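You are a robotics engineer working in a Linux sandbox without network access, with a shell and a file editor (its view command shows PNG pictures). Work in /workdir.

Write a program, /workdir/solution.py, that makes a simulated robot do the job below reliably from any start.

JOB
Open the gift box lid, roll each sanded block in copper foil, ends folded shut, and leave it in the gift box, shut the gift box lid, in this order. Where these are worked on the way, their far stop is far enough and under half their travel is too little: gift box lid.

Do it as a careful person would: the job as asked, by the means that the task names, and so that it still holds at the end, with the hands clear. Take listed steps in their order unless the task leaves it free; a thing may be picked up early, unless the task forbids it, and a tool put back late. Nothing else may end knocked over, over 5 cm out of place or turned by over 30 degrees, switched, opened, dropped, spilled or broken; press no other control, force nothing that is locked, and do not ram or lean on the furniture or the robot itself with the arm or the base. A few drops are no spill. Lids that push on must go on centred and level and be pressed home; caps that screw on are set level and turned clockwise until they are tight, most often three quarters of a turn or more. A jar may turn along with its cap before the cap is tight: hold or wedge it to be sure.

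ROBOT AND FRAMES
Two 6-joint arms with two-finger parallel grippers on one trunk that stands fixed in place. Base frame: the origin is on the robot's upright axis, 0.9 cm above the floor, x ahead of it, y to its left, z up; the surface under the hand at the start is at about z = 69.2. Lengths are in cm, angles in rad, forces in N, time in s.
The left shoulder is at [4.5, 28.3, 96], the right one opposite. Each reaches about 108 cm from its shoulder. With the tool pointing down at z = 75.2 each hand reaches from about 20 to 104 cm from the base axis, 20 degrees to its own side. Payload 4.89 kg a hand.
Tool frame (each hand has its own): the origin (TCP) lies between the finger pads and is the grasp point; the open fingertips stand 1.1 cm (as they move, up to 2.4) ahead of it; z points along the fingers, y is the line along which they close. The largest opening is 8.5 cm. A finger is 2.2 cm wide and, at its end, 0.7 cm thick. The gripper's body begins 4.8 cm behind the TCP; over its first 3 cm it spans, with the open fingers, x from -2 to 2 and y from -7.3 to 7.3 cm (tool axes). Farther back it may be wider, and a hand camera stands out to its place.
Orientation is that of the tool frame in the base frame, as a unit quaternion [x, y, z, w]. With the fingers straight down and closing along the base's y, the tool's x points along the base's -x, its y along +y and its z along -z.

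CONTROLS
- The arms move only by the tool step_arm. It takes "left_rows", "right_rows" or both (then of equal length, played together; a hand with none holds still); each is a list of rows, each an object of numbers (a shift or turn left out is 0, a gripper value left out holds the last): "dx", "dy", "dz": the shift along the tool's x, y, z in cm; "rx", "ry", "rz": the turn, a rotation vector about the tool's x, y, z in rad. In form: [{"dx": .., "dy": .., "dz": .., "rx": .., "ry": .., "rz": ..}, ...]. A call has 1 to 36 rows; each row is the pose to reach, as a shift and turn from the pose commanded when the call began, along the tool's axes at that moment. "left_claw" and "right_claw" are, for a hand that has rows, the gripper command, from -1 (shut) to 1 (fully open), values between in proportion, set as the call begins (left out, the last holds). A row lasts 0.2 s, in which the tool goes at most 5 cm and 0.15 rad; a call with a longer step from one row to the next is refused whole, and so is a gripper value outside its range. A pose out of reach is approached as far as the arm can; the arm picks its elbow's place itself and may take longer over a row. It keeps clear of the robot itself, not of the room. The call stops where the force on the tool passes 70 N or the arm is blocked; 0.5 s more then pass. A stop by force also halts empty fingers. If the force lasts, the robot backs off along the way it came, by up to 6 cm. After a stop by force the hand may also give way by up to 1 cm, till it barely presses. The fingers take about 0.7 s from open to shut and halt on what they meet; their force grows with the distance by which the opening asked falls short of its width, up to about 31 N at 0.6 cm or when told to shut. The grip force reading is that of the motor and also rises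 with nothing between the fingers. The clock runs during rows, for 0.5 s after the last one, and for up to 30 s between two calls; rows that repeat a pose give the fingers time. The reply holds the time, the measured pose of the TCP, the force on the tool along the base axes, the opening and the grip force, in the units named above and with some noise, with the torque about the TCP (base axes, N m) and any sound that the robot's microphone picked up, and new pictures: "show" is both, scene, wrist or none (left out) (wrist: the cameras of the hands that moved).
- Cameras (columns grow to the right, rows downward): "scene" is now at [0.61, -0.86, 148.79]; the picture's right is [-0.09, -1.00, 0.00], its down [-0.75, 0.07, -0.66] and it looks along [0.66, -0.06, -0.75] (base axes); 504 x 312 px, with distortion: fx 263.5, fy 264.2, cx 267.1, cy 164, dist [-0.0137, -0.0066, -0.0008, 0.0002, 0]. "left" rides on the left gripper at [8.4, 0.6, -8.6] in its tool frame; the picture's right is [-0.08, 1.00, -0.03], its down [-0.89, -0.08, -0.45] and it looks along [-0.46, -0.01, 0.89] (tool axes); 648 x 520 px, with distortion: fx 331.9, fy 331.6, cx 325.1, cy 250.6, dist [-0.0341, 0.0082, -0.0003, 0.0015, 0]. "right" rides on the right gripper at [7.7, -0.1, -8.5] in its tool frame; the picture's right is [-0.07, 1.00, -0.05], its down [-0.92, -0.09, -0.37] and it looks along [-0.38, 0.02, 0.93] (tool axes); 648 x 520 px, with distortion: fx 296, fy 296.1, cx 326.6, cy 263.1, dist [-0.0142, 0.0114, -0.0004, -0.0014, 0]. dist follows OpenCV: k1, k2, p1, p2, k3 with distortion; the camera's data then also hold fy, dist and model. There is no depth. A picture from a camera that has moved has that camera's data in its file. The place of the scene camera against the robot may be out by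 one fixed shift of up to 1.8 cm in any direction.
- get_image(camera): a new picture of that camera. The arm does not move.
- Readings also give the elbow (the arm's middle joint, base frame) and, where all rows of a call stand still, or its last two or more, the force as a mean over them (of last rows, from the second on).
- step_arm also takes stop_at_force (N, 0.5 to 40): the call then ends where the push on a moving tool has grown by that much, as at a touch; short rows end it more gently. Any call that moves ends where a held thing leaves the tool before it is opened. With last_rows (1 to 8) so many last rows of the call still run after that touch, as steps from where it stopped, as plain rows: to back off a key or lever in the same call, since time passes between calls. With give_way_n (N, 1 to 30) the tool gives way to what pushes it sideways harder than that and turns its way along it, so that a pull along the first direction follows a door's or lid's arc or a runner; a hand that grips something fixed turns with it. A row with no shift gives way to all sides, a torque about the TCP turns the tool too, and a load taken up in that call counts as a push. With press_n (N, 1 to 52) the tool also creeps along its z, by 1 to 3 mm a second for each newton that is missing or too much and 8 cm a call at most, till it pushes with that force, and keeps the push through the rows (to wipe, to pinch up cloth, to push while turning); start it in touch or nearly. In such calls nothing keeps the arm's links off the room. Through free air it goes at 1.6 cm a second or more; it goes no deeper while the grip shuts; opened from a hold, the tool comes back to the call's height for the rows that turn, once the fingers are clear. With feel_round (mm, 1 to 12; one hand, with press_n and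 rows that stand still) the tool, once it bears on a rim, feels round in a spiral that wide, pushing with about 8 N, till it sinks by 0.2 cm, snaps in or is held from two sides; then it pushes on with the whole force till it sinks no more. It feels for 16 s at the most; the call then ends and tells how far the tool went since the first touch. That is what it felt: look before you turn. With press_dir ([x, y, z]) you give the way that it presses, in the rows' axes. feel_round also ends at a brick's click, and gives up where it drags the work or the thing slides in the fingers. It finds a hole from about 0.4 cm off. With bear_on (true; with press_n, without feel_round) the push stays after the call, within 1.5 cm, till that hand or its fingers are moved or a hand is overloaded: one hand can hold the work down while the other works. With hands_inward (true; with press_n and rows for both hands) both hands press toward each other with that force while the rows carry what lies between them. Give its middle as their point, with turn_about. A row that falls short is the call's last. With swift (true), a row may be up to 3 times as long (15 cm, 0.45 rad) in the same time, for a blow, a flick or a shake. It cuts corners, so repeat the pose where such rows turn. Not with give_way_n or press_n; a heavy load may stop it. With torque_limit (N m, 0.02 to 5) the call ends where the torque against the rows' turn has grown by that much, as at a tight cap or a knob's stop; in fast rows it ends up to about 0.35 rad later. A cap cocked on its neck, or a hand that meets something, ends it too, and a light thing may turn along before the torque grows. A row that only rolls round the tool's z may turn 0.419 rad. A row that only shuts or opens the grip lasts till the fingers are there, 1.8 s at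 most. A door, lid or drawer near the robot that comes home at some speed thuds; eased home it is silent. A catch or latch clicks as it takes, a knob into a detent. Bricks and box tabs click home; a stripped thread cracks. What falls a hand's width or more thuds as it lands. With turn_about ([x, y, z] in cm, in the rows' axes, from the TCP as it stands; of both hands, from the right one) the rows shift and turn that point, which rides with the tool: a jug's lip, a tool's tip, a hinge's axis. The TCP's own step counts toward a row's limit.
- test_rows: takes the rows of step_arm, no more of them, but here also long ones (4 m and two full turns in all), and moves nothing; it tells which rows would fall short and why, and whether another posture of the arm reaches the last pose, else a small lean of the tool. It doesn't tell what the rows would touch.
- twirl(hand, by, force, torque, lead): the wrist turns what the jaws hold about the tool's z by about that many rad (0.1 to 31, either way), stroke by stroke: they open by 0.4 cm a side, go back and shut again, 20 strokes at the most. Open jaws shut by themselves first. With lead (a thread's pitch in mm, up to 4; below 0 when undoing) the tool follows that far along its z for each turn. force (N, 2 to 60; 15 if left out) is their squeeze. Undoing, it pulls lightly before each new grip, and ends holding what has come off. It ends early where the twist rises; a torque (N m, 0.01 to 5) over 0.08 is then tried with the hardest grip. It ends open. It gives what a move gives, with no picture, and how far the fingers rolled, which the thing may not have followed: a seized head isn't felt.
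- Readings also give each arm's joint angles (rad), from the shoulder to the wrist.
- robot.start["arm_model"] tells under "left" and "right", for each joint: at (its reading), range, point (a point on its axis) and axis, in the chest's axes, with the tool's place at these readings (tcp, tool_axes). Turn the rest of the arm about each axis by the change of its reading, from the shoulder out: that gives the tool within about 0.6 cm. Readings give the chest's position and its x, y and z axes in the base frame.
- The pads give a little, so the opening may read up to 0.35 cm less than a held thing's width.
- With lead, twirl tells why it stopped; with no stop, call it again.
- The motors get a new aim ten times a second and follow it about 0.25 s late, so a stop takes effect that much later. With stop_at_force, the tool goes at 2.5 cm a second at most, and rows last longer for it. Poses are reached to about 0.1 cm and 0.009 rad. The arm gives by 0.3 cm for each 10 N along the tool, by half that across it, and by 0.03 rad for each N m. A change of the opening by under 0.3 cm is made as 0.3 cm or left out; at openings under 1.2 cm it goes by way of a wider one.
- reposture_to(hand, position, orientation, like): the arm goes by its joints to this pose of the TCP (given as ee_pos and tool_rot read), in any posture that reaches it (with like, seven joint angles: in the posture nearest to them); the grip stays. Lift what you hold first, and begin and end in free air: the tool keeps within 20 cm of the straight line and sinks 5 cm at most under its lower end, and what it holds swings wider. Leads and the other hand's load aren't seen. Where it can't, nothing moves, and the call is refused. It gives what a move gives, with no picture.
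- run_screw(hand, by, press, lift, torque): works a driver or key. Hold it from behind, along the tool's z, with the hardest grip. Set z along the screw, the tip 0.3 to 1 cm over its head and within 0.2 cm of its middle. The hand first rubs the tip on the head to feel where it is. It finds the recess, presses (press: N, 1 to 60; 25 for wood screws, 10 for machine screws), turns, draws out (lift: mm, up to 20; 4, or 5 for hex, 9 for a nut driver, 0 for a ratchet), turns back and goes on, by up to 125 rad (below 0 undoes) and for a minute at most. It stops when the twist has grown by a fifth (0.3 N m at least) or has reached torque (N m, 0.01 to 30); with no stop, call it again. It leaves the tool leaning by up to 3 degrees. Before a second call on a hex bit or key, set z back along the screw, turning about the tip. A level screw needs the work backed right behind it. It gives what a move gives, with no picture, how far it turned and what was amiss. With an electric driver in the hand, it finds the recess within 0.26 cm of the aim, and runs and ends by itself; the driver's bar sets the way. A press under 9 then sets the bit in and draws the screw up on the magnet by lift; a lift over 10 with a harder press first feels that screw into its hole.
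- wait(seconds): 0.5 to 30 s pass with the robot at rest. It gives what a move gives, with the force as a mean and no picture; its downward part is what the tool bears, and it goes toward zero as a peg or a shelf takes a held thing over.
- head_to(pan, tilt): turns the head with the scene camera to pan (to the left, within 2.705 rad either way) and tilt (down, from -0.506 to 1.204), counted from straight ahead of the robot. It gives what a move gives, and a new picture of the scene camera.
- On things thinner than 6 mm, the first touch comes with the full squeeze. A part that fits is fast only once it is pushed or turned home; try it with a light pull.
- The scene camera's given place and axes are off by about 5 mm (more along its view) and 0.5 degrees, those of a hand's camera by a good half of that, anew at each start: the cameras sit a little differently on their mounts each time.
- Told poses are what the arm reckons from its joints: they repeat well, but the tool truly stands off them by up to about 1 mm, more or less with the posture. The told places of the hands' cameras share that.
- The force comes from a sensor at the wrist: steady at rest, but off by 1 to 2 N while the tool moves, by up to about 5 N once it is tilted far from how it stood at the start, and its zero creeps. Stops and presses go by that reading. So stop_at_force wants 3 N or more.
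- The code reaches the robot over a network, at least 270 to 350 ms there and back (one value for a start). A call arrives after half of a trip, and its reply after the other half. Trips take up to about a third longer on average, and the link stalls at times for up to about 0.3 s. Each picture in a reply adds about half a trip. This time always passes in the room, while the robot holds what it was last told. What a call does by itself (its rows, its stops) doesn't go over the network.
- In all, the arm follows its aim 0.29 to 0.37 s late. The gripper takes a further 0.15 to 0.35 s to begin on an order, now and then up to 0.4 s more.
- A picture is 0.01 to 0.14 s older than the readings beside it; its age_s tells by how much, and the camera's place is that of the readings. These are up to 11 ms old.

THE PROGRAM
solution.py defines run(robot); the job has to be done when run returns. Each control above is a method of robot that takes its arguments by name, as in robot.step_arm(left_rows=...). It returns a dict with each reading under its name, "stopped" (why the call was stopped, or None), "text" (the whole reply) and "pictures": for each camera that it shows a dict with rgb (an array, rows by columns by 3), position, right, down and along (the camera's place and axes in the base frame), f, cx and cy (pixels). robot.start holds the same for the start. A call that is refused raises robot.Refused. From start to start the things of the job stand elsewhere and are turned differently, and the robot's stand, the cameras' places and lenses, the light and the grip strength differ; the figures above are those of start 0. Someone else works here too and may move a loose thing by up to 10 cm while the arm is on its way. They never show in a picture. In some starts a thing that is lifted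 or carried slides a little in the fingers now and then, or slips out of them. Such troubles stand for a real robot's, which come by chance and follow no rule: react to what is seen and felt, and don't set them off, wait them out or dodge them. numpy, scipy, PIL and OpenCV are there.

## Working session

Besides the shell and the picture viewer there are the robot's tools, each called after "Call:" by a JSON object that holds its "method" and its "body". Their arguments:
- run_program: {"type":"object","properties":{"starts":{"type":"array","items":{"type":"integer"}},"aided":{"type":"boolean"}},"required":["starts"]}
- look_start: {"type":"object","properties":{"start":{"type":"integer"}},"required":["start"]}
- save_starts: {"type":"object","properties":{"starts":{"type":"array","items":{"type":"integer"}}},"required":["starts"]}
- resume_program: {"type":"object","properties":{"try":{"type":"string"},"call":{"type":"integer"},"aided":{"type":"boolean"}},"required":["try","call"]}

Start 0 reads:
time_s: 0.0
left_ee_pos: [50.88, 23.48, 104.08]
left_tool_rot: [0.0, 1.0, 0.0, 0.0]
left_force: [0.0, 0.0, 0.0]
left_ft_torque: [0.0, 0.0, 0.0]
left_gripper_width: 8.52
left_grip_force: 0.1
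left_joint angles: [0.112, -0.028, 0.0, 1.862, 1.834, 1.571, 0.112]
left_elbow: [4.71, 41.4, 138.5]
right_ee_pos: [53.28, -17.46, 101.68]
right_tool_rot: [0.001, 1.0, 0.0, -0.001]
right_force: [0.0, 0.0, 0.0]
right_ft_torque: [0.0, 0.0, 0.0]
right_gripper_width: 8.52
right_grip_force: 0.1
right_joint angles: [0.225, 0.103, 0.0, 1.789, 1.89, 1.571, 0.227]
right_elbow: [10.11, -40.29, 138.28]
chest position: [-0.01, -0.01, 96.01]
chest axes: [[1.0, 0.0, 0.0], [0.0, 1.0, 0.0], [0.0, 0.0, 1.0]]
head pan, tilt: [-0.094, 0.848]
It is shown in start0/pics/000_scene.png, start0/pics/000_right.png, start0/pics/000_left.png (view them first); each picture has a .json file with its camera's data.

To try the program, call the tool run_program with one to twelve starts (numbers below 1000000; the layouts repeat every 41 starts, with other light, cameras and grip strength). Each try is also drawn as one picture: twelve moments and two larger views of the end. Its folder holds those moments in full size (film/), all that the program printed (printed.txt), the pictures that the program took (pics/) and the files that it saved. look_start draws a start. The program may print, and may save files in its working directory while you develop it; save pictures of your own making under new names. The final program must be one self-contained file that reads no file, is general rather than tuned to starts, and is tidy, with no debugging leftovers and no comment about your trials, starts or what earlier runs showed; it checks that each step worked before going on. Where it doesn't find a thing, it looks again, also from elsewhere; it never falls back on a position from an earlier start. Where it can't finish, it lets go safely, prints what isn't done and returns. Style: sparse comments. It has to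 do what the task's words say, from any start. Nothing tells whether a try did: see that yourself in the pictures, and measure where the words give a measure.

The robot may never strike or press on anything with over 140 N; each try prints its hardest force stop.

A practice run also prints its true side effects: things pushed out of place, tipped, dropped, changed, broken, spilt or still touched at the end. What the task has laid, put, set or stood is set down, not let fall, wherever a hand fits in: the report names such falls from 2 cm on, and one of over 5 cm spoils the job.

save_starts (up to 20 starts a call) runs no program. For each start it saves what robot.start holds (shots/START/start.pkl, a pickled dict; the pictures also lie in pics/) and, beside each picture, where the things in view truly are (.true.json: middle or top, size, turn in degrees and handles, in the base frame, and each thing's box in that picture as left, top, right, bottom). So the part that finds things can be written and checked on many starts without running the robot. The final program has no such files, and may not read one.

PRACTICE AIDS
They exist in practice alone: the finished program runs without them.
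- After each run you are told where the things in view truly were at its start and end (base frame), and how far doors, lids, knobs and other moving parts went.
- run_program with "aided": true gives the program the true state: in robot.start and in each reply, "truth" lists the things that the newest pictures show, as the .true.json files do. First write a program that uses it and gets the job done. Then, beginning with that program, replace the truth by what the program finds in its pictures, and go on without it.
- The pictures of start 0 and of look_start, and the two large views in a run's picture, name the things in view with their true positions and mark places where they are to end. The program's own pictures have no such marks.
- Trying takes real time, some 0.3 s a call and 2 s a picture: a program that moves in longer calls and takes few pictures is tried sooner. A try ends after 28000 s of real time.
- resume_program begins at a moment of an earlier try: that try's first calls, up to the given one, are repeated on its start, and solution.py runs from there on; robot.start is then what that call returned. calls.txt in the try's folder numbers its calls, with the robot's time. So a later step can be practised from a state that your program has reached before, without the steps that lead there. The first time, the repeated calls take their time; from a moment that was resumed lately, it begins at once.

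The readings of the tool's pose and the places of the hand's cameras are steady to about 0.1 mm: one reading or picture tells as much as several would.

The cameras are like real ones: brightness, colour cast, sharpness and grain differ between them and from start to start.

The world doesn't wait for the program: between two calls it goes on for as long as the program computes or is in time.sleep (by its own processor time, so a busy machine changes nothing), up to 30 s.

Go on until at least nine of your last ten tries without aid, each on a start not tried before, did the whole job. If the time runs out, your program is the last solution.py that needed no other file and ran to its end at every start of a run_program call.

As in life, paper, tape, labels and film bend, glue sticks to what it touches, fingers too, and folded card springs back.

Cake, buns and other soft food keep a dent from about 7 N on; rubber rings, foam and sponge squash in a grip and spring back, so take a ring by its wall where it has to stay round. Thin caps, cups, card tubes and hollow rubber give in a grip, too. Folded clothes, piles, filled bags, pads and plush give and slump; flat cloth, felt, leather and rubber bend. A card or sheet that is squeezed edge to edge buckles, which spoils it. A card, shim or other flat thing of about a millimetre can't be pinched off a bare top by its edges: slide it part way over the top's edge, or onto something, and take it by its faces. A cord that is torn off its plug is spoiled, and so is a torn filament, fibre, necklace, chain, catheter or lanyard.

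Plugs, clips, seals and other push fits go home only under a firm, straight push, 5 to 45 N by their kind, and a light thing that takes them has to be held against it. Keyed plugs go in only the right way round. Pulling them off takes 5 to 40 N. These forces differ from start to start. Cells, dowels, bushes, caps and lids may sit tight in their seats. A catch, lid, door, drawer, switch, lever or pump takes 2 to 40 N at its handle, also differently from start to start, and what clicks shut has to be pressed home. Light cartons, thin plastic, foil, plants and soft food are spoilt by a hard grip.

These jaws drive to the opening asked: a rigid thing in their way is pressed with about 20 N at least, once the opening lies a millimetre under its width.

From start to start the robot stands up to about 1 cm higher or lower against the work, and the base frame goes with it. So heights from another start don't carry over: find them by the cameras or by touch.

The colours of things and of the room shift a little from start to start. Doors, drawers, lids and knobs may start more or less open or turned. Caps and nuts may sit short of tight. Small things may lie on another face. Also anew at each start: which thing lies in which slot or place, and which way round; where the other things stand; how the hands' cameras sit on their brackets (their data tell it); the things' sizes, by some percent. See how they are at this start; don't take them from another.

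```bash
cd /workdir; ls -laR . | head -50; cat start0/pics/*.json; nproc; python3 -V
```

```text
.:
total 16
drwxr-xr-x  4 agent agent 4096 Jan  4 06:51 .
drwxr-xr-x 22 root  root  4096 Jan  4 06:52 ..
drwxr-xr-x  2 agent agent 4096 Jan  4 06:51 pics
drwxr-xr-x  3 agent agent 4096 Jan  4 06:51 start0

./pics:
total 8
drwxr-xr-x 2 agent agent 4096 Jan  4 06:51 .
drwxr-xr-x 4 agent agent 4096 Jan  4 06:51 ..

./start0:
total 12
drwxr-xr-x 3 agent agent 4096 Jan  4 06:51 .
drwxr-xr-x 4 agent agent 4096 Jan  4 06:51 ..
drwxr-xr-x 2 agent agent 4096 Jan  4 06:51 pics

./start0/pics:
total 1136
drwxr-xr-x 2 agent agent   4096 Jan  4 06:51 .
drwxr-xr-x 3 agent agent   4096 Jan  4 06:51 ..
-rw-r--r-- 1 agent agent    274 Jan  1  1970 000_left.json
-rw-r--r-- 1 agent agent 494751 Jan  1  1970 000_left.png
-rw-r--r-- 1 agent agent    277 Jan  1  1970 000_right.json
-rw-r--r-- 1 agent agent 401760 Jan  1  1970 000_right.png
-rw-r--r-- 1 agent agent    274 Jan  1  1970 000_scene.json
-rw-r--r-- 1 agent agent 237833 Jan  1  1970 000_scene.png
{"position": [42.46, 24.04, 112.72], "right": [0.0766, 0.9965, 0.031], "down": [0.887, -0.0823, 0.4543], "along": [0.4553, -0.0073, -0.8903], "f": 331.9, "cx": 325.1, "cy": 250.6, "fy": 331.6, "dist": [-0.0341, 0.0082, -0.0003, 0.0015, 0], "model": "radial", "age_s": 0.047}{"position": [45.68, -17.61, 110.21], "right": [0.0744, 0.9959, 0.0527], "down": [0.9235, -0.0888, 0.3731], "along": [0.3763, 0.0209, -0.9263], "f": 296.0, "cx": 326.6, "cy": 263.1, "fy": 296.1, "dist": [-0.0142, 0.0114, -0.0004, -0.0014, 0], "model": "radial", "age_s": 0.054}{"position": [0.61, -0.86, 148.79], "right": [-0.0933, -0.9956, 0.0], "down": [-0.7469, 0.07, -0.6612], "along": [0.6583, -0.0617, -0.7502], "f": 263.5, "cx": 267.1, "cy": 164.0, "fy": 264.2, "dist": [-0.0137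, -0.0066, -0.0008, 0.0002, 0], "model": "radial", "age_s": 0.033}2
Python 3.13.15
```

View /workdir/start0/pics/000_scene.png

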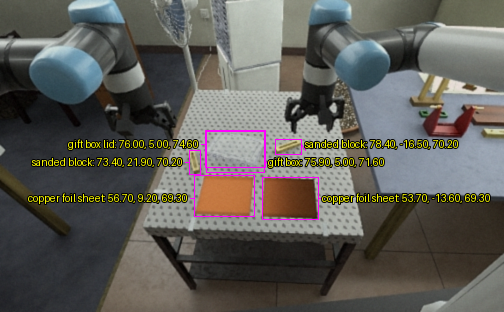

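View /workdir/start0/pics/000_right.png

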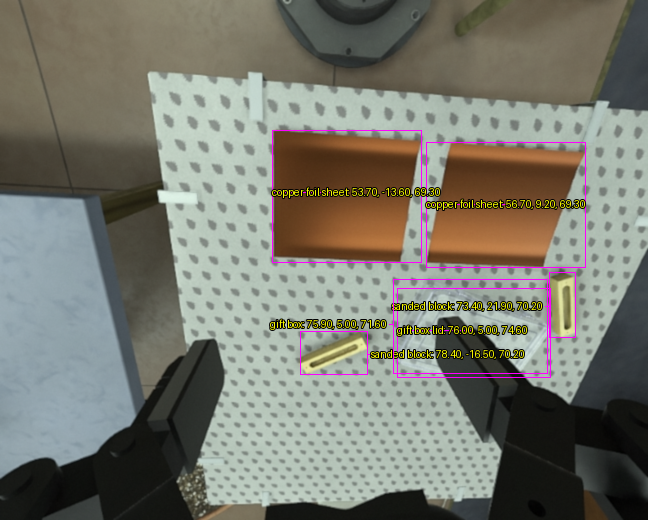

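View /workdir/start0/pics/000_left.png

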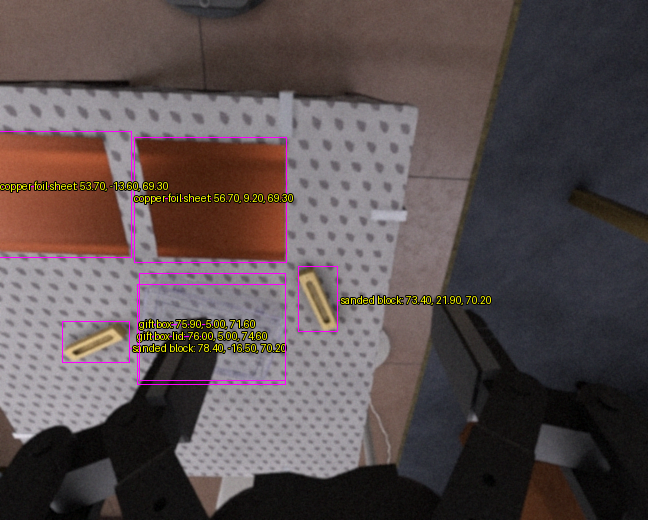

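Call:
{"method": "save_starts", "body": {"starts": [0,1,2,3,4,5,6,7,8,9,10,11,12,13,14,15,16,17,18,19]}}

```text
shots/0: start.pkl, pics/000_scene.true.json, pics/000_right.true.json, pics/000_left.true.json
shots/1: start.pkl, pics/000_scene.true.json, pics/000_right.true.json, pics/000_left.true.json
shots/2: start.pkl, pics/000_scene.true.json, pics/000_right.true.json, pics/000_left.true.json
shots/3: start.pkl, pics/000_scene.true.json, pics/000_right.true.json, pics/000_left.true.json
shots/4: start.pkl, pics/000_scene.true.json, pics/000_right.true.json, pics/000_left.true.json
shots/5: start.pkl, pics/000_scene.true.json, pics/000_right.true.json, pics/000_left.true.json
shots/6: start.pkl, pics/000_scene.true.json, pics/000_right.true.json, pics/000_left.true.json
shots/7: start.pkl, pics/000_scene.true.json, pics/000_right.true.json, pics/000_left.true.json
shots/8: start.pkl, pics/000_scene.true.json, pics/000_right.true.json, pics/000_left.true.json
shots/9: start.pkl, pics/000_scene.true.json, pics/000_right.true.json, pics/000_left.true.json
shots/10: start.pkl, pics/000_scene.true.json, pics/000_right.true.json, pics/000_left.true.json
shots/11: start.pkl, pics/000_scene.true.json, pics/000_right.true.json, pics/000_left.true.json
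shots/12: start.pkl, pics/000_scene.true.json, pics/000_right.true.json, pics/000_left.true.json
shots/13: start.pkl, pics/000_scene.true.json, pics/000_right.true.json, pics/000_left.true.json
shots/14: start.pkl, pics/000_scene.true.json, pics/000_right.true.json, pics/000_left.true.json
shots/15: start.pkl, pics/000_scene.true.json, pics/000_right.true.json, pics/000_left.true.json
shots/16: start.pkl, pics/000_scene.true.json, pics/000_right.true.json, pics/000_left.true.json
shots/17: start.pkl, pics/000_scene.true.json, pics/000_right.true.json, pics/000_left.true.json
shots/18: start.pkl, pics/000_scene.true.json, pics/000_right.true.json, pics/000_left.true.json
shots/19: start.pkl, pics/000_scene.true.json, pics/000_right.true.json, pics/000_left.true.json
```

```bash
cd /workdir; ls -R shots | head -40; cat shots/0/pics/*true.json
```

```text
shots:
0
1
10
11
12
13
14
15
16
17
18
19
2
3
4
5
6
7
8
9

shots/0:
pics
start.pkl

shots/0/pics:
000_left.json
000_left.png
000_left.true.json
000_right.json
000_right.png
000_right.true.json
000_scene.json
000_scene.png
000_scene.true.json

shots/1:
pics
start.pkl
{"time_s": 0.0, "things": [{"name": "gift box lid", "centre": [76.0, 5.0, 74.6], "handles": [[69.7, 7.8, 74.3]], "moves": "turns", "axis": [0.41, 0.91, 0.0], "pivot": [82.3, 2.1, 73.9], "now": -0.0, "shut_open": [0.0, 175.0], "box": [137, 284, 285, 384]}, {"name": "gift box", "top": [76.0, 4.9, 69.5], "size": [18.9, 12.2], "yaw": -114.0}, {"name": "copper foil sheet", "centre": [56.7, 9.2, 69.3], "corners": [[63.8, -1.3, 69.5], [66.4, 17.5, 69.5], [49.6, 19.8, 69.5], [47.0, 1.0, 69.5]], "top_z": 69.5, "own_corners": [[49.6, 19.8, 69.5], [47.0, 1.0, 69.5], [63.8, -1.3, 69.5], [66.4, 17.5, 69.5]], "lies_open": 1.0, "box": [134, 137, 286, 262]}, {"name": "copper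 foil sheet", "centre": [53.7, -13.6, 69.3], "corners": [[60.8, -24.1, 69.5], [63.4, -5.3, 69.5], [46.6, -3.0, 69.5], [44.0, -21.8, 69.5]], "top_z": 69.5, "own_corners": [[46.6, -3.0, 69.5], [44.0, -21.8, 69.5], [60.8, -24.1, 69.5], [63.4, -5.3, 69.5]], "lies_open": 1.0, "box": [-15, 131, 131, 257]}, {"name": "sanded block", "centre": [73.4, 21.9, 70.2], "size": [11.2, 2.4, 1.8], "yaw": -164.0, "tilt": 0, "foot_top_z": [69.2, 71.1], "box": [298, 266, 337, 331]}, {"name": "sanded block", "centre": [78.4, -16.5, 70.2], "size": [11.2, 2.4, 1.8], "yaw": -68.0, "tilt": 0, "foot_top_z": [69.2, 71.1], "box": [62, 321, 129, 362]}, {"name": "gift box", "centre": [75.9, 5.0, 71.6], "size": [20.1, 13.8, 4.7], "yaw": -114.0, "tilt": 0, "foot_top_z": [69.2, 73.9], "box": [139, 273, 285, 380]}]}{"time_s": 0.0, "things": [{"name": "gift box lid", "centre": [76.0, 5.0, 74.6], "handles": [[69.7, 7.8, 74.3]], "moves": "turns", "axis": [0.41, 0.91, 0.0], "pivot": [82.3, 2.1, 73.9], "now": -0.0, "shut_open": [0.0, 175.0], "box": [397, 288, 550, 377]}, {"name": "gift box", "top": [76.0, 4.9, 69.5], "size": [18.9, 12.2], "yaw": -114.0}, {"name": "copper foil sheet", "centre": [56.7, 9.2, 69.3], "corners": [[63.8, -1.3, 69.5], [66.4, 17.5, 69.5], [49.6, 19.8, 69.5], [47.0, 1.0, 69.5]], "top_z": 69.5, "own_corners": [[49.6, 19.8, 69.5], [47.0, 1.0, 69.5], [63.8, -1.3, 69.5], [66.4, 17.5, 69.5]], "lies_open": 1.0, "box": [426, 142, 585, 267]}, {"name": "copper foil sheet", "centre": [53.7, -13.6, 69.3], "corners": [[60.8, -24.1, 69.5], [63.4, -5.3, 69.5], [46.6, -3.0, 69.5], [44.0, -21.8, 69.5]], "top_z": 69.5, "own_corners": [[46.6, -3.0, 69.5], [44.0, -21.8, 69.5], [60.8, -24.1, 69.5], [63.4, -5.3, 69.5]], "lies_open": 1.0, "box": [272, 130, 421, 262]}, {"name": "sanded block", "centre": [73.4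, 21.9, 70.2], "size": [11.2, 2.4, 1.8], "yaw": -164.0, "tilt": 0, "foot_top_z": [69.2, 71.1], "box": [549, 272, 575, 337]}, {"name": "sanded block", "centre": [78.4, -16.5, 70.2], "size": [11.2, 2.4, 1.8], "yaw": -68.0, "tilt": 0, "foot_top_z": [69.2, 71.1], "box": [300, 331, 367, 374]}, {"name": "gift box", "centre": [75.9, 5.0, 71.6], "size": [20.1, 13.8, 4.7], "yaw": -114.0, "tilt": 0, "foot_top_z": [69.2, 73.9], "box": [393, 279, 547, 373]}]}{"time_s": 0.0, "things": [{"name": "gift box lid", "centre": [76.0, 5.0, 74.6], "handles": [[69.7, 7.8, 74.3]], "moves": "turns", "axis": [0.41, 0.91, 0.0], "pivot": [82.3, 2.1, 73.9], "now": -0.0, "shut_open": [0.0, 175.0], "box": [205, 130, 265, 167]}, {"name": "gift box", "top": [76.0, 4.9, 69.5], "size": [18.9, 12.2], "yaw": -114.0}, {"name": "copper foil sheet", "centre": [56.7, 9.2, 69.3], "corners": [[63.8, -1.3, 69.5], [66.4, 17.5, 69.5], [49.6, 19.8, 69.5], [47.0, 1.0, 69.5]], "top_z": 69.5, "own_corners": [[49.6, 19.8, 69.5], [47.0, 1.0, 69.5], [63.8, -1.3, 69.5], [66.4, 17.5, 69.5]], "lies_open": 1.0, "box": [194, 175, 254, 216]}, {"name": "copper foil sheet", "centre": [53.7, -13.6, 69.3], "corners": [[60.8, -24.1, 69.5], [63.4, -5.3, 69.5], [46.6, -3.0, 69.5], [44.0, -21.8, 69.5]], "top_z": 69.5, "own_corners": [[46.6, -3.0, 69.5], [44.0, -21.8, 69.5], [60.8, -24.1, 69.5], [63.4, -5.3, 69.5]], "lies_open": 1.0, "box": [262, 177, 318, 219]}, {"name": "sanded block", "centre": [73.4, 21.9, 70.2], "size": [11.2, 2.4, 1.8], "yaw": -164.0, "tilt": 0, "foot_top_z": [69.2, 71.1], "box": [189, 150, 200, 174]}, {"name": "sanded block", "centre": [78.4, -16.5, 70.2], "size": [11.2, 2.4, 1.8], "yaw": -68.0, "tilt": 0, "foot_top_z": [69.2, 71.1], "box": [275, 139, 301, 154]}, {"name": "gift box", "centre": [75.9, 5.0, 71.6], "size":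 [20.1, 13.8, 4.7], "yaw": -114.0, "tilt": 0, "foot_top_z": [69.2, 73.9], "box": [206, 131, 264, 172]}]}
```

Call:
{"method": "save_starts", "body": {"starts": [20,21,22,23,24,25,26,27,28,29,30,31,32,33,34,35,36,37,38,39]}}

```text
shots/20: start.pkl, pics/000_scene.true.json, pics/000_right.true.json, pics/000_left.true.json
shots/21: start.pkl, pics/000_scene.true.json, pics/000_right.true.json, pics/000_left.true.json
shots/22: start.pkl, pics/000_scene.true.json, pics/000_right.true.json, pics/000_left.true.json
shots/23: start.pkl, pics/000_scene.true.json, pics/000_right.true.json, pics/000_left.true.json
shots/24: start.pkl, pics/000_scene.true.json, pics/000_right.true.json, pics/000_left.true.json
shots/25: start.pkl, pics/000_scene.true.json, pics/000_right.true.json, pics/000_left.true.json
shots/26: start.pkl, pics/000_scene.true.json, pics/000_right.true.json, pics/000_left.true.json
shots/27: start.pkl, pics/000_scene.true.json, pics/000_right.true.json, pics/000_left.true.json
shots/28: start.pkl, pics/000_scene.true.json, pics/000_right.true.json, pics/000_left.true.json
shots/29: start.pkl, pics/000_scene.true.json, pics/000_right.true.json, pics/000_left.true.json
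shots/30: start.pkl, pics/000_scene.true.json, pics/000_right.true.json, pics/000_left.true.json
shots/31: start.pkl, pics/000_scene.true.json, pics/000_right.true.json, pics/000_left.true.json
shots/32: start.pkl, pics/000_scene.true.json, pics/000_right.true.json, pics/000_left.true.json
shots/33: start.pkl, pics/000_scene.true.json, pics/000_right.true.json, pics/000_left.true.json
shots/34: start.pkl, pics/000_scene.true.json, pics/000_right.true.json, pics/000_left.true.json
shots/35: start.pkl, pics/000_scene.true.json, pics/000_right.true.json, pics/000_left.true.json
shots/36: start.pkl, pics/000_scene.true.json, pics/000_right.true.json, pics/000_left.true.json
shots/37: start.pkl, pics/000_scene.true.json, pics/000_right.true.json, pics/000_left.true.json
shots/38: start.pkl, pics/000_scene.true.json, pics/000_right.true.json, pics/000_left.true.json
shots/39: start.pkl, pics/000_scene.true.json, pics/000_right.true.json, pics/000_left.true.json
```

```bash
cd /workdir; mkdir -p tools; cat > tools/layouts.py <<'E'
import json,pickle,glob,os,numpy as np
for s in sorted(int(x) for x in os.listdir('shots')):
    d=pickle.load(open(f'shots/{s}/start.pkl','rb'))
    T=json.load(open(f'shots/{s}/pics/000_scene.true.json'))['things']
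    print('---',s,'L',d['left_ee_pos'],'R',d['right_ee_pos'], d.get('head pan, tilt'))
    for t in T:
        n=t['name']
        if n=='gift box lid': print('  lid',t['centre'],t['handles'],t['pivot'],t['axis'],t['now'],t['shut_open'])
        elif n=='gift box' and 'centre' in t: print('  box',t['centre'],t['size'],t['yaw'],t['foot_top_z'])
        elif n=='gift box': print('  boxin',t['top'],t['size'])
        elif 'foil' in n:
            c=np.array(t['own_corners']);a=c[1]-c[0];b=c[3]-c[0]
            print('  foil',t['centre'],'%.1f x %.1f'%(np.linalg.norm(a),np.linalg.norm(b)),'ang %.0f'%np.degrees(np.arctan2(b[1],b[0])),c[:,2],t['top_z'])
        else: print('  ',n,t.get('centre'),t.get('size'),t.get('yaw'),t.get('tilt'))
E
python3 tools/layouts.py | head -170; python3 -c "
import pickle
d=pickle.load(open('/workdir/shots/0/start.pkl','rb'))
for k,v in d.items():
    if k!='pictures': print(k,v)
print({k:(v if k!='rgb' else v.shape) for k,v in d['pictures']['left'].items()})
"
```

```text
--- 0 L [50.88, 23.48, 104.08] R [53.28, -17.46, 101.68] [-0.094, 0.848]
  lid [76.0, 5.0, 74.6] [[69.7, 7.8, 74.3]] [82.3, 2.1, 73.9] [0.41, 0.91, 0.0] -0.0 [0.0, 175.0]
  boxin [76.0, 4.9, 69.5] [18.9, 12.2]
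  foil [56.7, 9.2, 69.3] 19.0 x 17.0 ang -8 [69.5 69.5 69.5 69.5] 69.5
  foil [53.7, -13.6, 69.3] 19.0 x 17.0 ang -8 [69.5 69.5 69.5 69.5] 69.5
   sanded block [73.4, 21.9, 70.2] [11.2, 2.4, 1.8] -164.0 0
   sanded block [78.4, -16.5, 70.2] [11.2, 2.4, 1.8] -68.0 0
  box [75.9, 5.0, 71.6] [20.1, 13.8, 4.7] -114.0 [69.2, 73.9]
--- 1 L [67.15, 36.97, 102.5] R [66.3, -26.92, 106.02] [-0.024, 0.86]
  lid [79.0, 1.0, 75.8] [[84.0, -3.5, 75.5]] [73.8, 5.8, 75.1] [-0.68, -0.74, 0.0] -0.0 [0.0, 175.0]
  boxin [78.9, 1.1, 70.7] [18.9, 12.2]
  foil [55.3, 16.1, 70.5] 19.1 x 17.0 ang -6 [70.7 70.7 70.7 70.7] 70.7
  foil [53.1, -6.8, 70.5] 19.0 x 17.0 ang -6 [70.7 70.7 70.7 70.7] 70.7
   sanded block [68.3, 28.1, 71.3] [12.2, 2.6, 1.8] -20.0 0
   sanded block [79.8, -19.8, 71.3] [12.2, 2.6, 1.8] -154.0 0
--- 2 L [47.79, 40.87, 106.55] R [55.35, -8.97, 101.99] [0.129, 0.857]
  lid [70.9, 21.3, 75.9] [[64.1, 20.8, 75.6]] [77.8, 21.9, 75.2] [-0.08, 1.0, 0.0] -0.0 [0.0, 175.0]
  boxin [71.0, 21.3, 70.8] [18.9, 12.2]
  foil [51.2, 23.8, 70.6] 19.0 x 16.9 ang 12 [70.8 70.8 70.8 70.8] 70.8
  foil [55.9, 1.3, 70.6] 19.0 x 16.9 ang 12 [70.8 70.8 70.8 70.8] 70.8
   sanded block [65.4, 43.2, 71.4] [11.3, 2.4, 1.8] -91.0 0
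   sanded block [72.4, -8.8, 71.4] [11.3, 2.4, 1.8] -176.0 0
--- 3 L [59.12, 15.42, 106.04] R [63.04, -30.95, 110.38] [0.005, 0.843]
  lid [86.8, -10.1, 75.1] [[92.8, -13.3, 74.8]] [80.7, -6.8, 74.4] [-0.48, -0.88, 0.0] -0.0 [0.0, 175.0]
  boxin [86.7, -10.1, 70.0] [18.9, 12.2]
  foil [61.1, 5.3, 69.8] 19.0 x 17.0 ang 2 [70. 70. 70. 70.] 70.0
  foil [61.8, -17.7, 69.8] 19.0 x 16.9 ang 2 [70. 70. 70. 70.] 70.0
   sanded block [73.7, 14.5, 70.6] [11.3, 2.4, 1.7] -109.0 0
   sanded block [74.0, -25.8, 70.6] [11.3, 2.4, 1.7] -91.0 0
--- 4 L [66.01, 22.85, 107.87] R [49.98, -25.36, 110.06] [0.11, 0.84]
  lid [87.2, 4.2, 75.5] [[82.6, 9.2, 75.2]] [91.9, -1.0, 74.8] [0.74, 0.68, 0.0] -0.0 [0.0, 175.0]
  boxin [87.3, 4.1, 70.4] [18.9, 12.2]
  foil [57.5, 11.1, 70.2] 19.0 x 17.0 ang 2 [70.4 70.4 70.4 70.4] 70.4
  foil [58.3, -11.9, 70.2] 19.0 x 17.0 ang 2 [70.4 70.4 70.4 70.4] 70.4
   sanded block [71.2, 23.3, 71.0] [12.1, 2.6, 1.8] 109.0 0
   sanded block [73.6, -19.3, 71.0] [12.1, 2.6, 1.8] -28.0 0
--- 5 L [62.35, 51.08, 105.98] R [54.24, -14.18, 108.94] [0.136, 0.784]
  lid [91.1, 21.0, 76.1] [[90.5, 27.8, 75.8]] [91.6, 14.1, 75.4] [1.0, 0.08, 0.0] -0.0 [0.0, 175.0]
  boxin [91.1, 20.9, 71.0] [18.9, 12.2]
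  foil [64.3, 30.6, 70.8] 19.0 x 16.9 ang 9 [71. 71. 71. 71.] 71.0
  foil [67.8, 7.9, 70.8] 19.0 x 17.0 ang 8 [71. 71. 71. 71.] 71.0
   sanded block [90.8, 49.2, 71.6] [12.7, 2.8, 1.7] -150.0 0
   sanded block [83.1, -4.8, 71.6] [12.7, 2.8, 1.7] 87.0 0
--- 6 L [58.91, 30.19, 112.8] R [52.8, -18.84, 102.98] [-0.044, 0.845]
  lid [80.2, -8.7, 76.5] [[84.2, -14.2, 76.3]] [76.1, -3.0, 75.9] [-0.81, -0.58, 0.0] -0.0 [0.0, 175.0]
  boxin [80.2, -8.6, 71.5] [18.9, 12.2]
  foil [69.4, 15.5, 71.2] 19.0 x 16.9 ang -34 [71.5 71.5 71.5 71.5] 71.5
  foil [56.7, -3.6, 71.2] 19.0 x 17.0 ang -34 [71.5 71.5 71.5 71.5] 71.5
   sanded block [92.4, 20.4, 72.0] [12.0, 2.6, 1.7] 143.0 0
   sanded block [56.0, -23.5, 72.0] [12.0, 2.6, 1.7] 174.0 0
  box [80.3, -8.8, 73.5] [20.1, 13.8, 4.7] 36.0 [71.2, 75.9]
--- 7 L [58.46, 20.57, 108.41] R [52.3, -20.06, 111.63] [-0.016, 0.81]
  lid [85.6, -3.3, 75.5] [[81.7, 2.3, 75.3]] [89.5, -9.1, 74.9] [0.83, 0.56, 0.0] -0.0 [0.0, 175.0]
  boxin [85.6, -3.4, 70.5] [18.9, 12.2]
  foil [62.9, 16.1, 70.2] 19.0 x 17.0 ang -0 [70.5 70.5 70.5 70.5] 70.5
  foil [62.8, -6.9, 70.2] 19.0 x 17.0 ang -1 [70.5 70.5 70.5 70.5] 70.5
   sanded block [80.4, 21.6, 71.0] [12.2, 2.6, 1.7] 20.0 0
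   sanded block [82.2, -18.8, 71.0] [12.2, 2.6, 1.7] -173.0 0
--- 8 L [59.86, 41.49, 110.71] R [57.28, -21.63, 106.37] [0.037, 0.864]
  lid [82.4, 12.2, 75.7] [[88.1, 15.9, 75.4]] [76.5, 8.4, 75.0] [0.54, -0.84, 0.0] -0.0 [0.0, 175.0]
  boxin [82.3, 12.2, 70.6] [18.9, 12.2]
  foil [54.7, 21.8, 70.4] 18.9 x 17.0 ang 3 [70.6 70.6 70.6 70.6] 70.6
  foil [55.9, -1.1, 70.4] 19.0 x 16.9 ang 3 [70.6 70.6 70.6 70.6] 70.6
   sanded block [70.7, 32.0, 71.2] [11.6, 2.5, 1.8] 98.0 0
   sanded block [81.5, -13.3, 71.2] [11.6, 2.5, 1.8] 70.0 0
--- 9 L [64.67, 41.21, 108.12] R [54.43, -13.45, 112.72] [0.188, 0.824]
  lid [75.5, 20.4, 75.9] [[69.2, 17.8, 75.6]] [82.0, 23.0, 75.2] [-0.38, 0.93, 0.0] -0.0 [0.0, 175.0]
  boxin [75.6, 20.4, 70.8] [18.9, 12.2]
  foil [54.2, 21.9, 70.6] 19.0 x 17.0 ang 11 [70.8 70.8 70.8 70.8] 70.8
  foil [58.4, -0.7, 70.6] 19.0 x 17.0 ang 10 [70.8 70.8 70.8 70.8] 70.8
   sanded block [53.8, 35.5, 71.5] [12.9, 2.8, 1.9] -3.0 0
   sanded block [77.7, -3.5, 71.5] [12.9, 2.8, 1.9] 34.0 0
  box [75.4, 20.3, 72.9] [20.1, 13.8, 4.7] -68.0 [70.5, 75.2]
--- 10 L [62.28, 34.97, 107.0] R [55.64, -6.81, 108.01] [0.232, 0.859]
  lid [72.3, 15.7, 75.1] [[66.1, 18.6, 74.8]] [78.7, 12.8, 74.4] [0.42, 0.91, 0.0] -0.0 [0.0, 175.0]
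  boxin [72.4, 15.7, 70.0] [18.9, 12.2]
  foil [47.3, 26.9, 69.8] 19.0 x 17.0 ang 14 [70. 70. 70. 70.] 70.0
  foil [53.1, 4.6, 69.8] 19.0 x 17.0 ang 14 [70. 70. 70. 70.] 70.0
   sanded block [73.1, 31.2, 70.6] [12.9, 2.8, 1.7] 11.0 0
   sanded block [69.7, -6.7, 70.6] [12.9, 2.8, 1.7] 39.0 0
  box [72.2, 15.8, 72.1] [20.1, 13.8, 4.7] -115.0 [69.7, 74.4]
--- 11 L [50.68, 23.92, 106.28] R [58.69, -15.27, 105.34] [-0.017, 0.864]
  lid [79.8, 18.4, 75.2] [[83.8, 23.9, 75.0]] [75.7, 12.8, 74.6] [0.81, -0.59, 0.0] -0.0 [0.0, 175.0]
  boxin [79.7, 18.3, 70.2] [18.9, 12.2]
  foil [56.4, -3.1, 69.9] 19.0 x 17.0 ang 54 [70.2 70.2 70.2 70.2] 70.2
  foil [75.1, -16.5, 69.9] 19.0 x 17.0 ang 54 [70.2 70.2 70.2 70.2] 70.2
   sanded block [48.7, 15.9, 70.8] [11.5, 2.5, 1.8] 68.0 0
   sanded block [99.6, -5.1, 70.8] [11.5, 2.5, 1.8] -28.0 0
--- 12 L [64.37, 45.18, 108.04] R [57.73, -16.07, 111.44] [0.175, 0.859]
  lid [72.8, 9.7, 75.7] [[66.0, 10.4, 75.5]] [79.7, 8.9, 75.1] [0.11, 0.99, 0.0] -0.0 [0.0, 175.0]
  boxin [72.9, 9.6, 70.7] [18.9, 12.2]
  foil [51.3, 19.0, 70.4] 19.0 x 17.0 ang 8 [70.7 70.7 70.7 70.7] 70.7
  foil [54.4, -3.8, 70.4] 19.1 x 16.9 ang 7 [70.7 70.7 70.7 70.7] 70.7
   sanded block [58.2, 38.9, 71.3] [12.8, 2.8, 1.8] -159.0 0
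   sanded block [76.4, -12.3, 71.3] [12.8, 2.8, 1.8] -163.0 0
--- 13 L [68.15, 23.59, 104.46] R [65.04, -42.0, 110.9] [-0.386, 0.639]
  lid [83.9, -10.3, 76.1] [[87.8, -4.7, 75.8]] [80.0, -16.1, 75.4] [0.83, -0.56, 0.0] -0.0 [0.0, 175.0]
  boxin [83.9, -10.4, 71.0] [18.9, 12.2]
  foil [74.7, 14.0, 70.7] 19.0 x 17.0 ang -35 [71. 71. 71. 71.] 71.0
  foil [61.6, -4.9, 70.7] 19.0 x 16.9 ang -35 [71. 71. 71. 71.] 71.0
   sanded block [85.4, 22.8, 71.6] [11.7, 2.5, 1.9] -34.0 0
   sanded block [75.1, -28.1, 71.6] [11.7, 2.5, 1.9] -170.0 0
--- 14 L [55.61, 7.04, 108.57] R [55.67, -31.76, 107.57] [-0.192, 0.843]
  lid [75.3, -16.2, 75.5] [[69.1, -13.5, 75.2]] [81.7, -19.0, 74.8] [0.4, 0.92, 0.0] -0.0 [0.0, 175.0]
  boxin [75.4, -16.2, 70.4] [18.9, 12.2]
  foil [57.5, 5.1, 70.2] 19.0 x 17.0 ang -11 [70.4 70.4 70.4 70.4] 70.4
  foil [53.4, -17.5, 70.2] 19.0 x 17.0 ang -11 [70.4 70.4 70.4 70.4] 70.4
   sanded block [80.6, 13.7, 71.0] [12.5, 2.7, 1.8] 64.0 0
   sanded block [69.1, -33.7, 71.0] [12.5, 2.7, 1.8] 71.0 0
  box [75.2, -16.2, 72.4] [20.1, 13.8, 4.7] -113.0 [70.1, 74.8]
--- 15 L [59.83, 18.53, 101.83] R [54.76, -30.42, 105.22] [-0.155, 0.876]
  lid [75.9, -12.0, 74.6] [[69.4, -14.0, 74.4]] [82.6, -9.9, 74.0] [-0.3, 0.95, 0.0] -0.0 [0.0, 175.0]
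  boxin [76.0, -12.0, 69.6] [18.9, 12.2]
  foil [53.0, 7.3, 69.3] 19.0 x 17.0 ang -6 [69.6 69.6 69.6 69.6] 69.6
  foil [50.4, -15.5, 69.3] 19.0 x 16.9 ang -7 [69.6 69.6 69.6 69.6] 69.6
   sanded block [77.0, 10.3, 70.1] [11.2, 2.4, 1.7] 163.0 0
   sanded block [68.1, -26.6, 70.1] [11.2, 2.4, 1.7] 140.0 0
  box [75.8, -12.0, 71.6] [20.1, 13.8, 4.7] -73.0 [69.3, 74.0]
--- 16 L [63.49, 26.04, 106.71] R [68.88, -25.44, 101.7] [-0.04, 0.988]
  lid [61.3, 4.0, 75.7] [[55.5, 7.7, 75.4]] [67.2, 0.3, 75.0] [0.54, 0.84, 0.0] -0.0 [0.0, 175.0]
  boxin [61.4, 4.0, 70.6] [18.9, 12.2]
  foil [34.8, 13.2, 70.3] 19.0 x 16.9 ang 7 [70.6 70.6 70.6 70.6] 70.6
  foil [37.5, -9.7, 70.3] 19.0 x 16.9 ang 6 [70.6 70.6 70.6 70.6] 70.6
   sanded block [48.7, 21.9, 71.1] [11.5, 2.5, 1.7] 65.0 0
   sanded block [56.8, -16.9, 71.1] [11.5, 2.5, 1.7] -105.0 0
  box [61.2, 4.1, 72.6] [20.1, 13.8, 4.7] -123.0 [70.3, 75.0]
--- 17 L [57.53, 26.07, 109.33] R [62.35, -19.82, 107.25] [0.157, 0.85]
  lid [84.2, 4.0, 75.4] [[88.6, -1.2, 75.1]] [79.6, 9.4, 74.7] [-0.76, -0.65, 0.0] -0.0 [0.0, 175.0]
  boxin [84.1, 4.1, 70.3] [18.9, 12.2]
  foil [62.4, 15.0, 70.1] 19.0 x 16.9 ang -5 [70.3 70.3 70.3 70.3] 70.3
  foil [60.2, -7.9, 70.1] 19.0 x 17.0 ang -5 [70.3 70.3 70.3 70.3] 70.3
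   sanded block [80.1, 32.6, 71.0] [11.7, 2.5, 1.8] 141.0 0
   sanded block [76.5, -12.0, 71.0] [11.7, 2.5, 1.8] 161.0 0
--- 18 L [53.45, 16.94, 111.83] R [60.36, -24.44, 103.84] [-0.003, 0.794]
  lid [80.7, -0.4, 76.5] [[74.0, 0.7, 76.3]] [87.6, -1.4, 75.9] [0.15, 0.99, 0.0] -0.0 [0.0, 175.0]
  boxin [80.8, -0.4, 71.5] [18.9, 12.2]
  foil [66.5, 15.4, 71.2] 19.0 x 17.0 ang -10 [71.5 71.5 71.5 71.5] 71.5
  foil [62.5, -7.2, 71.2] 19.0 x 17.0 ang -10 [71.5 71.5 71.5 71.5] 71.5
   sanded block [83.6, 17.0, 72.1] [12.4, 2.7, 1.8] 152.0 0
   sanded block [73.1, -23.4, 72.1] [12.4, 2.7, 1.8] 57.0 0
  box [80.6, -0.3, 73.5] [20.1, 13.8, 4.7] -99.0 [71.2, 75.9]
--- 19 L [66.83, 29.04, 107.3] R [64.26, -21.26, 102.1] [0.087, 0.82]
  lid [85.4, 4.5, 75.5] [[91.5, 7.4, 75.2]] [79.0, 1.6, 74.8] [0.42, -0.91, 0.0] -0.0 [0.0, 175.0]
  boxin [85.3, 4.5, 70.4] [18.9, 12.2]
  foil [61.2, 17.1, 70.2] 19.0 x 17.0 ang 8 [70.4 70.4 70.4 70.4] 70.4
  foil [64.4, -5.7, 70.2] 19.0 x 17.0 ang 8 [70.4 70.4 70.4 70.4] 70.4
   sanded block [86.7, 22.0, 71.0] [11.5, 2.5, 1.7] 163.0 0
   sanded block [82.1, -15.2, 71.0] [11.5, 2.5, 1.7] -8.0 0
--- 20 L [65.35, 41.5, 107.84] R [54.5, -13.08, 110.84] [0.112, 0.869]
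  lid [71.9, 6.6, 75.3] [[65.2, 5.7, 75.0]] [78.9, 7.5, 74.6] [-0.13, 0.99, 0.0] -0.0 [0.0, 175.0]
  boxin [72.0, 6.6, 70.2] [18.9, 12.2]
  foil [49.5, 20.6, 70.0] 19.0 x 16.9 ang 2 [70.2 70.2 70.2 70.2] 70.2
  foil [50.3, -2.4, 70.0] 19.0 x 16.9 ang 2 [70.2 70.2 70.2 70.2] 70.2
   sanded block [55.8, 35.5, 70.8] [11.3, 2.5, 1.8] -14.0 0
   sanded block [65.9, -14.5, 70.8] [11.3, 2.5, 1.8] 0.0 0
--- 21 L [67.71, 31.8, 103.0] R [66.6, -25.44, 107.85] [-0.03, 0.808]
  lid [88.5, 4.8, 75.6] [[95.1, 3.2, 75.3]] [81.7, 6.5, 74.9] [-0.24, -0.97, 0.0] -0.0 [0.0, 175.0]
  boxin [88.4, 4.8, 70.5] [18.9, 12.2]
  foil [67.6, 10.9, 70.3] 19.0 x 16.9 ang -2 [70.5 70.5 70.5 70.5] 70.5
  foil [66.7, -12.1, 70.3] 19.0 x 16.9 ang -2 [70.5 70.5 70.5 70.5] 70.5
   sanded block [83.9, 23.3, 71.1] [11.5, 2.5, 1.7] 123.0 0
   sanded block [92.4, -22.6, 71.1] [11.5, 2.5, 1.7] 92.0 0
--- 22 L [61.61, 39.63, 112.35] R [54.82, -11.76, 106.47] [0.147, 0.822]
  lid [82.4, 16.3, 75.5] [[75.6, 15.3, 75.3]] [89.3, 17.2, 74.9] [-0.14, 0.99, 0.0] -0.0 [0.0, 175.0]
  boxin [82.5, 16.3, 70.5] [18.9, 12.2]
  foil [56.6, 14.8, 70.2] 19.1 x 17.0 ang 8 [70.5 70.5 70.5 70.5] 70.5
  foil [59.7, -8.0, 70.2] 19.0 x 17.0 ang 8 [70.5 70.5 70.5 70.5] 70.5
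   sanded block [67.5, 18.3, 71.1] [11.6, 2.5, 1.8] -80.0 0
   sanded block [76.1, -3.4, 71.1] [11.6, 2.5, 1.8] -156.0 0
--- 23 L [63.23, 24.88, 112.16] R [59.42, -24.57, 108.8] [-0.105, 0.892]
stopped None
text time_s: 0.0
left_ee_pos: [50.88, 23.48, 104.08]
left_tool_rot: [0.0, 1.0, 0.0, 0.0]
left_force: [0.0, 0.0, 0.0]
left_ft_torque: [0.0, 0.0, 0.0]
left_gripper_width: 8.52
left_grip_force: 0.1
left_joint angles: [0.112, -0.028, 0.0, 1.862, 1.834, 1.571, 0.112]
left_elbow: [4.71, 41.4, 138.5]
right_ee_pos: [53.28, -17.46, 101.68]
right_tool_rot: [0.001, 1.0, 0.0, -0.001]
right_force: [0.0, 0.0, 0.0]
right_ft_torque: [0.0, 0.0, 0.0]
right_gripper_width: 8.52
right_grip_force: 0.1
right_joint angles: [0.225, 0.103, 0.0, 1.789, 1.89, 1.571, 0.227]
right_elbow: [10.11, -40.29, 138.28]
chest position: [-0.01, -0.01, 96.01]
chest axes: [[1.0, 0.0, 0.0], [0.0, 1.0, 0.0], [0.0, 0.0, 1.0]]
head pan, tilt: [-0.094, 0.848]
time_s 0.0
left_ee_pos [50.88, 23.48, 104.08]
left_tool_rot [0.0, 1.0, 0.0, 0.0]
left_force [0.0, 0.0, 0.0]
left_ft_torque [0.0, 0.0, 0.0]
left_gripper_width 8.52
left_grip_force 0.1
left_joint angles [0.112, -0.028, 0.0, 1.862, 1.834, 1.571, 0.112]
left_elbow [4.71, 41.4, 138.5]
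right_ee_pos [53.28, -17.46, 101.68]
right_tool_rot [0.001, 1.0, 0.0, -0.001]
right_force [0.0, 0.0, 0.0]
right_ft_torque [0.0, 0.0, 0.0]
right_gripper_width 8.52
right_grip_force 0.1
right_joint angles [0.225, 0.103, 0.0, 1.789, 1.89, 1.571, 0.227]
right_elbow [10.11, -40.29, 138.28]
chest position [-0.01, -0.01, 96.01]
chest axes [[1.0, 0.0, 0.0], [0.0, 1.0, 0.0], [0.0, 0.0, 1.0]]
head pan, tilt [-0.094, 0.848]
arm_model {'left': {'at': [0.1117, -0.02793, 0.0, 1.86209, 1.83452, 1.57045, 0.1117], 'range': [[-2.96706, 2.96706], [-1.65806, 1.95477], [0.0, 0.0], [0.03491, 2.86234], [-1.15192, 4.76475], [-2.96706, 2.96706], [-3.05433, 3.05433]], 'point': [[6.0, 42.0, 0.0], [4.46, 28.29, 0.0], [4.46, 28.29, 0.0], [4.74, 41.44, 42.48], [42.35, 37.22, 32.28], [40.94, 24.6, 32.28], [50.88, 23.48, 22.28]], 'axis': [[0.0, 0.0, -1.0], [0.1114, 0.9938, 0.0], [0.0, 0.0, 0.0], [0.1114, 0.9938, 0.0], [-0.1114, -0.9938, 0.0], [0.9938, -0.1114, 0.0004], [-0.0003, 0.0005, 1.0]], 'slides': [False, False, False, False, False, False, False], 'tcp': [50.88, 23.47, 8.08], 'tool_axes': [[-1.0, 0.0, -0.0003], [0.0, 1.0, -0.0005], [0.0003, -0.0005, -1.0]]}, 'right': {'at': [0.22445, 0.10332, 0.0, 1.78826, 1.88967, 1.5708, 0.22707], 'range': [[-2.96706, 2.96706], [-1.65806, 1.95477], [0.0, 0.0], [0.03491, 2.86234], [-1.15192, 4.76475], [-2.96706, 2.96706], [-3.05433, 3.05433]], 'point': [[6.0, -42.0, 0.0], [2.93, -28.55, 0.0], [2.93, -28.55, 0.0], [10.12, -40.34, 42.27], [46.39, -32.06, 29.91], [43.56, -19.68, 29.91], [53.29, -17.45, 19.89]], 'axis': [[0.0, 0.0, 1.0], [-0.2227, 0.9749, 0.0], [0.0, 0.0, 0.0], [-0.2227, 0.9749, 0.0], [0.2227, -0.9749, 0.0], [-0.9749, -0.2227, 0.002], [-0.002, -0.0004, -1.0]], 'slides': [False, False, False, False, False, False, False], 'tcp': [53.26, -17.46, 5.69],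 'tool_axes': [[-1.0, 0.0026, 0.002], [0.0026, 1.0, -0.0004], [-0.002, -0.0004, -1.0]]}}
{'position': array([ 42.46,  24.04, 112.72]), 'right': array([0.0766, 0.9965, 0.031 ]), 'down': array([ 0.887 , -0.0823,  0.4543]), 'along': array([ 0.4553, -0.0073, -0.8903]), 'f': 331.9, 'cx': 325.1, 'cy': 250.6, 'fy': 331.6, 'dist': array([-0.0341,  0.0082, -0.0003,  0.0015,  0.    ]), 'model': 'radial', 'age_s': 0.047, 'rgb': (520, 648, 3)}Exception ignored on flushing sys.stdout:
BrokenPipeError: [Errno 32] Broken pipe
```

Call:
{"method": "save_starts", "body": {"starts": [40]}}

```text
shots/40: start.pkl, pics/000_scene.true.json, pics/000_right.true.json, pics/000_left.true.json
```

```bash
cd /workdir; cat > tools/plotlay.py <<'E'
import json,pickle,os,numpy as np,cv2
def things(s):
    out={}
    for c in ('scene','left','right'):
        for t in json.load(open(f'shots/{s}/pics/000_{c}.true.json'))['things']:
            k=(t['name'],tuple(t.get('centre',t.get('top'))))
            out[k]=t
    return list(out.values())
if __name__=='__main__':
  tiles=[]
  for s in range(41):
    im=np.full((220,260,3),255,np.uint8)
    P=lambda p:(int(130-p[1]*2),int(240-p[0]*2))
    for t in things(s):
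        n=t['name']
        if 'foil' in n:
            cv2.polylines(im,[np.array([P(p) for p in t['own_corners']])],True,(0,100,220),1)
            cv2.line(im,P(t['own_corners'][0]),P(t['own_corners'][1]),(0,100,220),2)
        elif n=='gift box lid':
            a=np.array(t['axis']);p=np.array(t['pivot']);h=np.array(t['handles'][0])
            q=[p+a*10,p-a*10,h-a*10,h+a*10]
            cv2.polylines(im,[np.array([P(x) for x in q])],True,(200,0,0),1)
            h2=2*p-h
            cv2.polylines(im,[np.array([P(x) for x in [p+a*10,p-a*10,h2-a*10,h2+a*10]])],True,(255,200,200),1)
            cv2.circle(im,P(h),3,(0,0,255),-1)
            if abs(t['now'])>0.1: print(s,t['now'])
        elif 'block' in n:
            c=np.array(t['centre'][:2]);y=np.radians(t['yaw']);u=np.array([np.cos(y),np.sin(y)])*t['size'][0]/2
            cv2.line(im,P(c-u),P(c+u),(0,160,160),4)
            if t['tilt']: print(s,t)
        elif n!='gift box': print(s,n)
    cv2.putText(im,str(s),(5,15),0,.5,(0,0,0)); cv2.rectangle(im,(0,0),(259,219),(0,0,0))
    for x in (40,60,80,100): cv2.line(im,P((x,1)),P((x,-1)),(0,0,0))
    tiles.append(im)
  tiles.append(tiles[0]*0)
  cv2.imwrite('/tmp/lay.png',np.vstack([np.hstack(tiles[i:i+7]) for i in range(0,42,7)]))
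  t=[cv2.imread(f'shots/{s}/pics/000_scene.png') for s in range(16)]
  t=[cv2.resize(x,(504,312)) for x in t]
  cv2.imwrite('/tmp/sc.png',np.vstack([np.hstack(t[i:i+4]) for i in range(0,16,4)]))
E
python3 tools/plotlay.py
```

```text
(no output)
```

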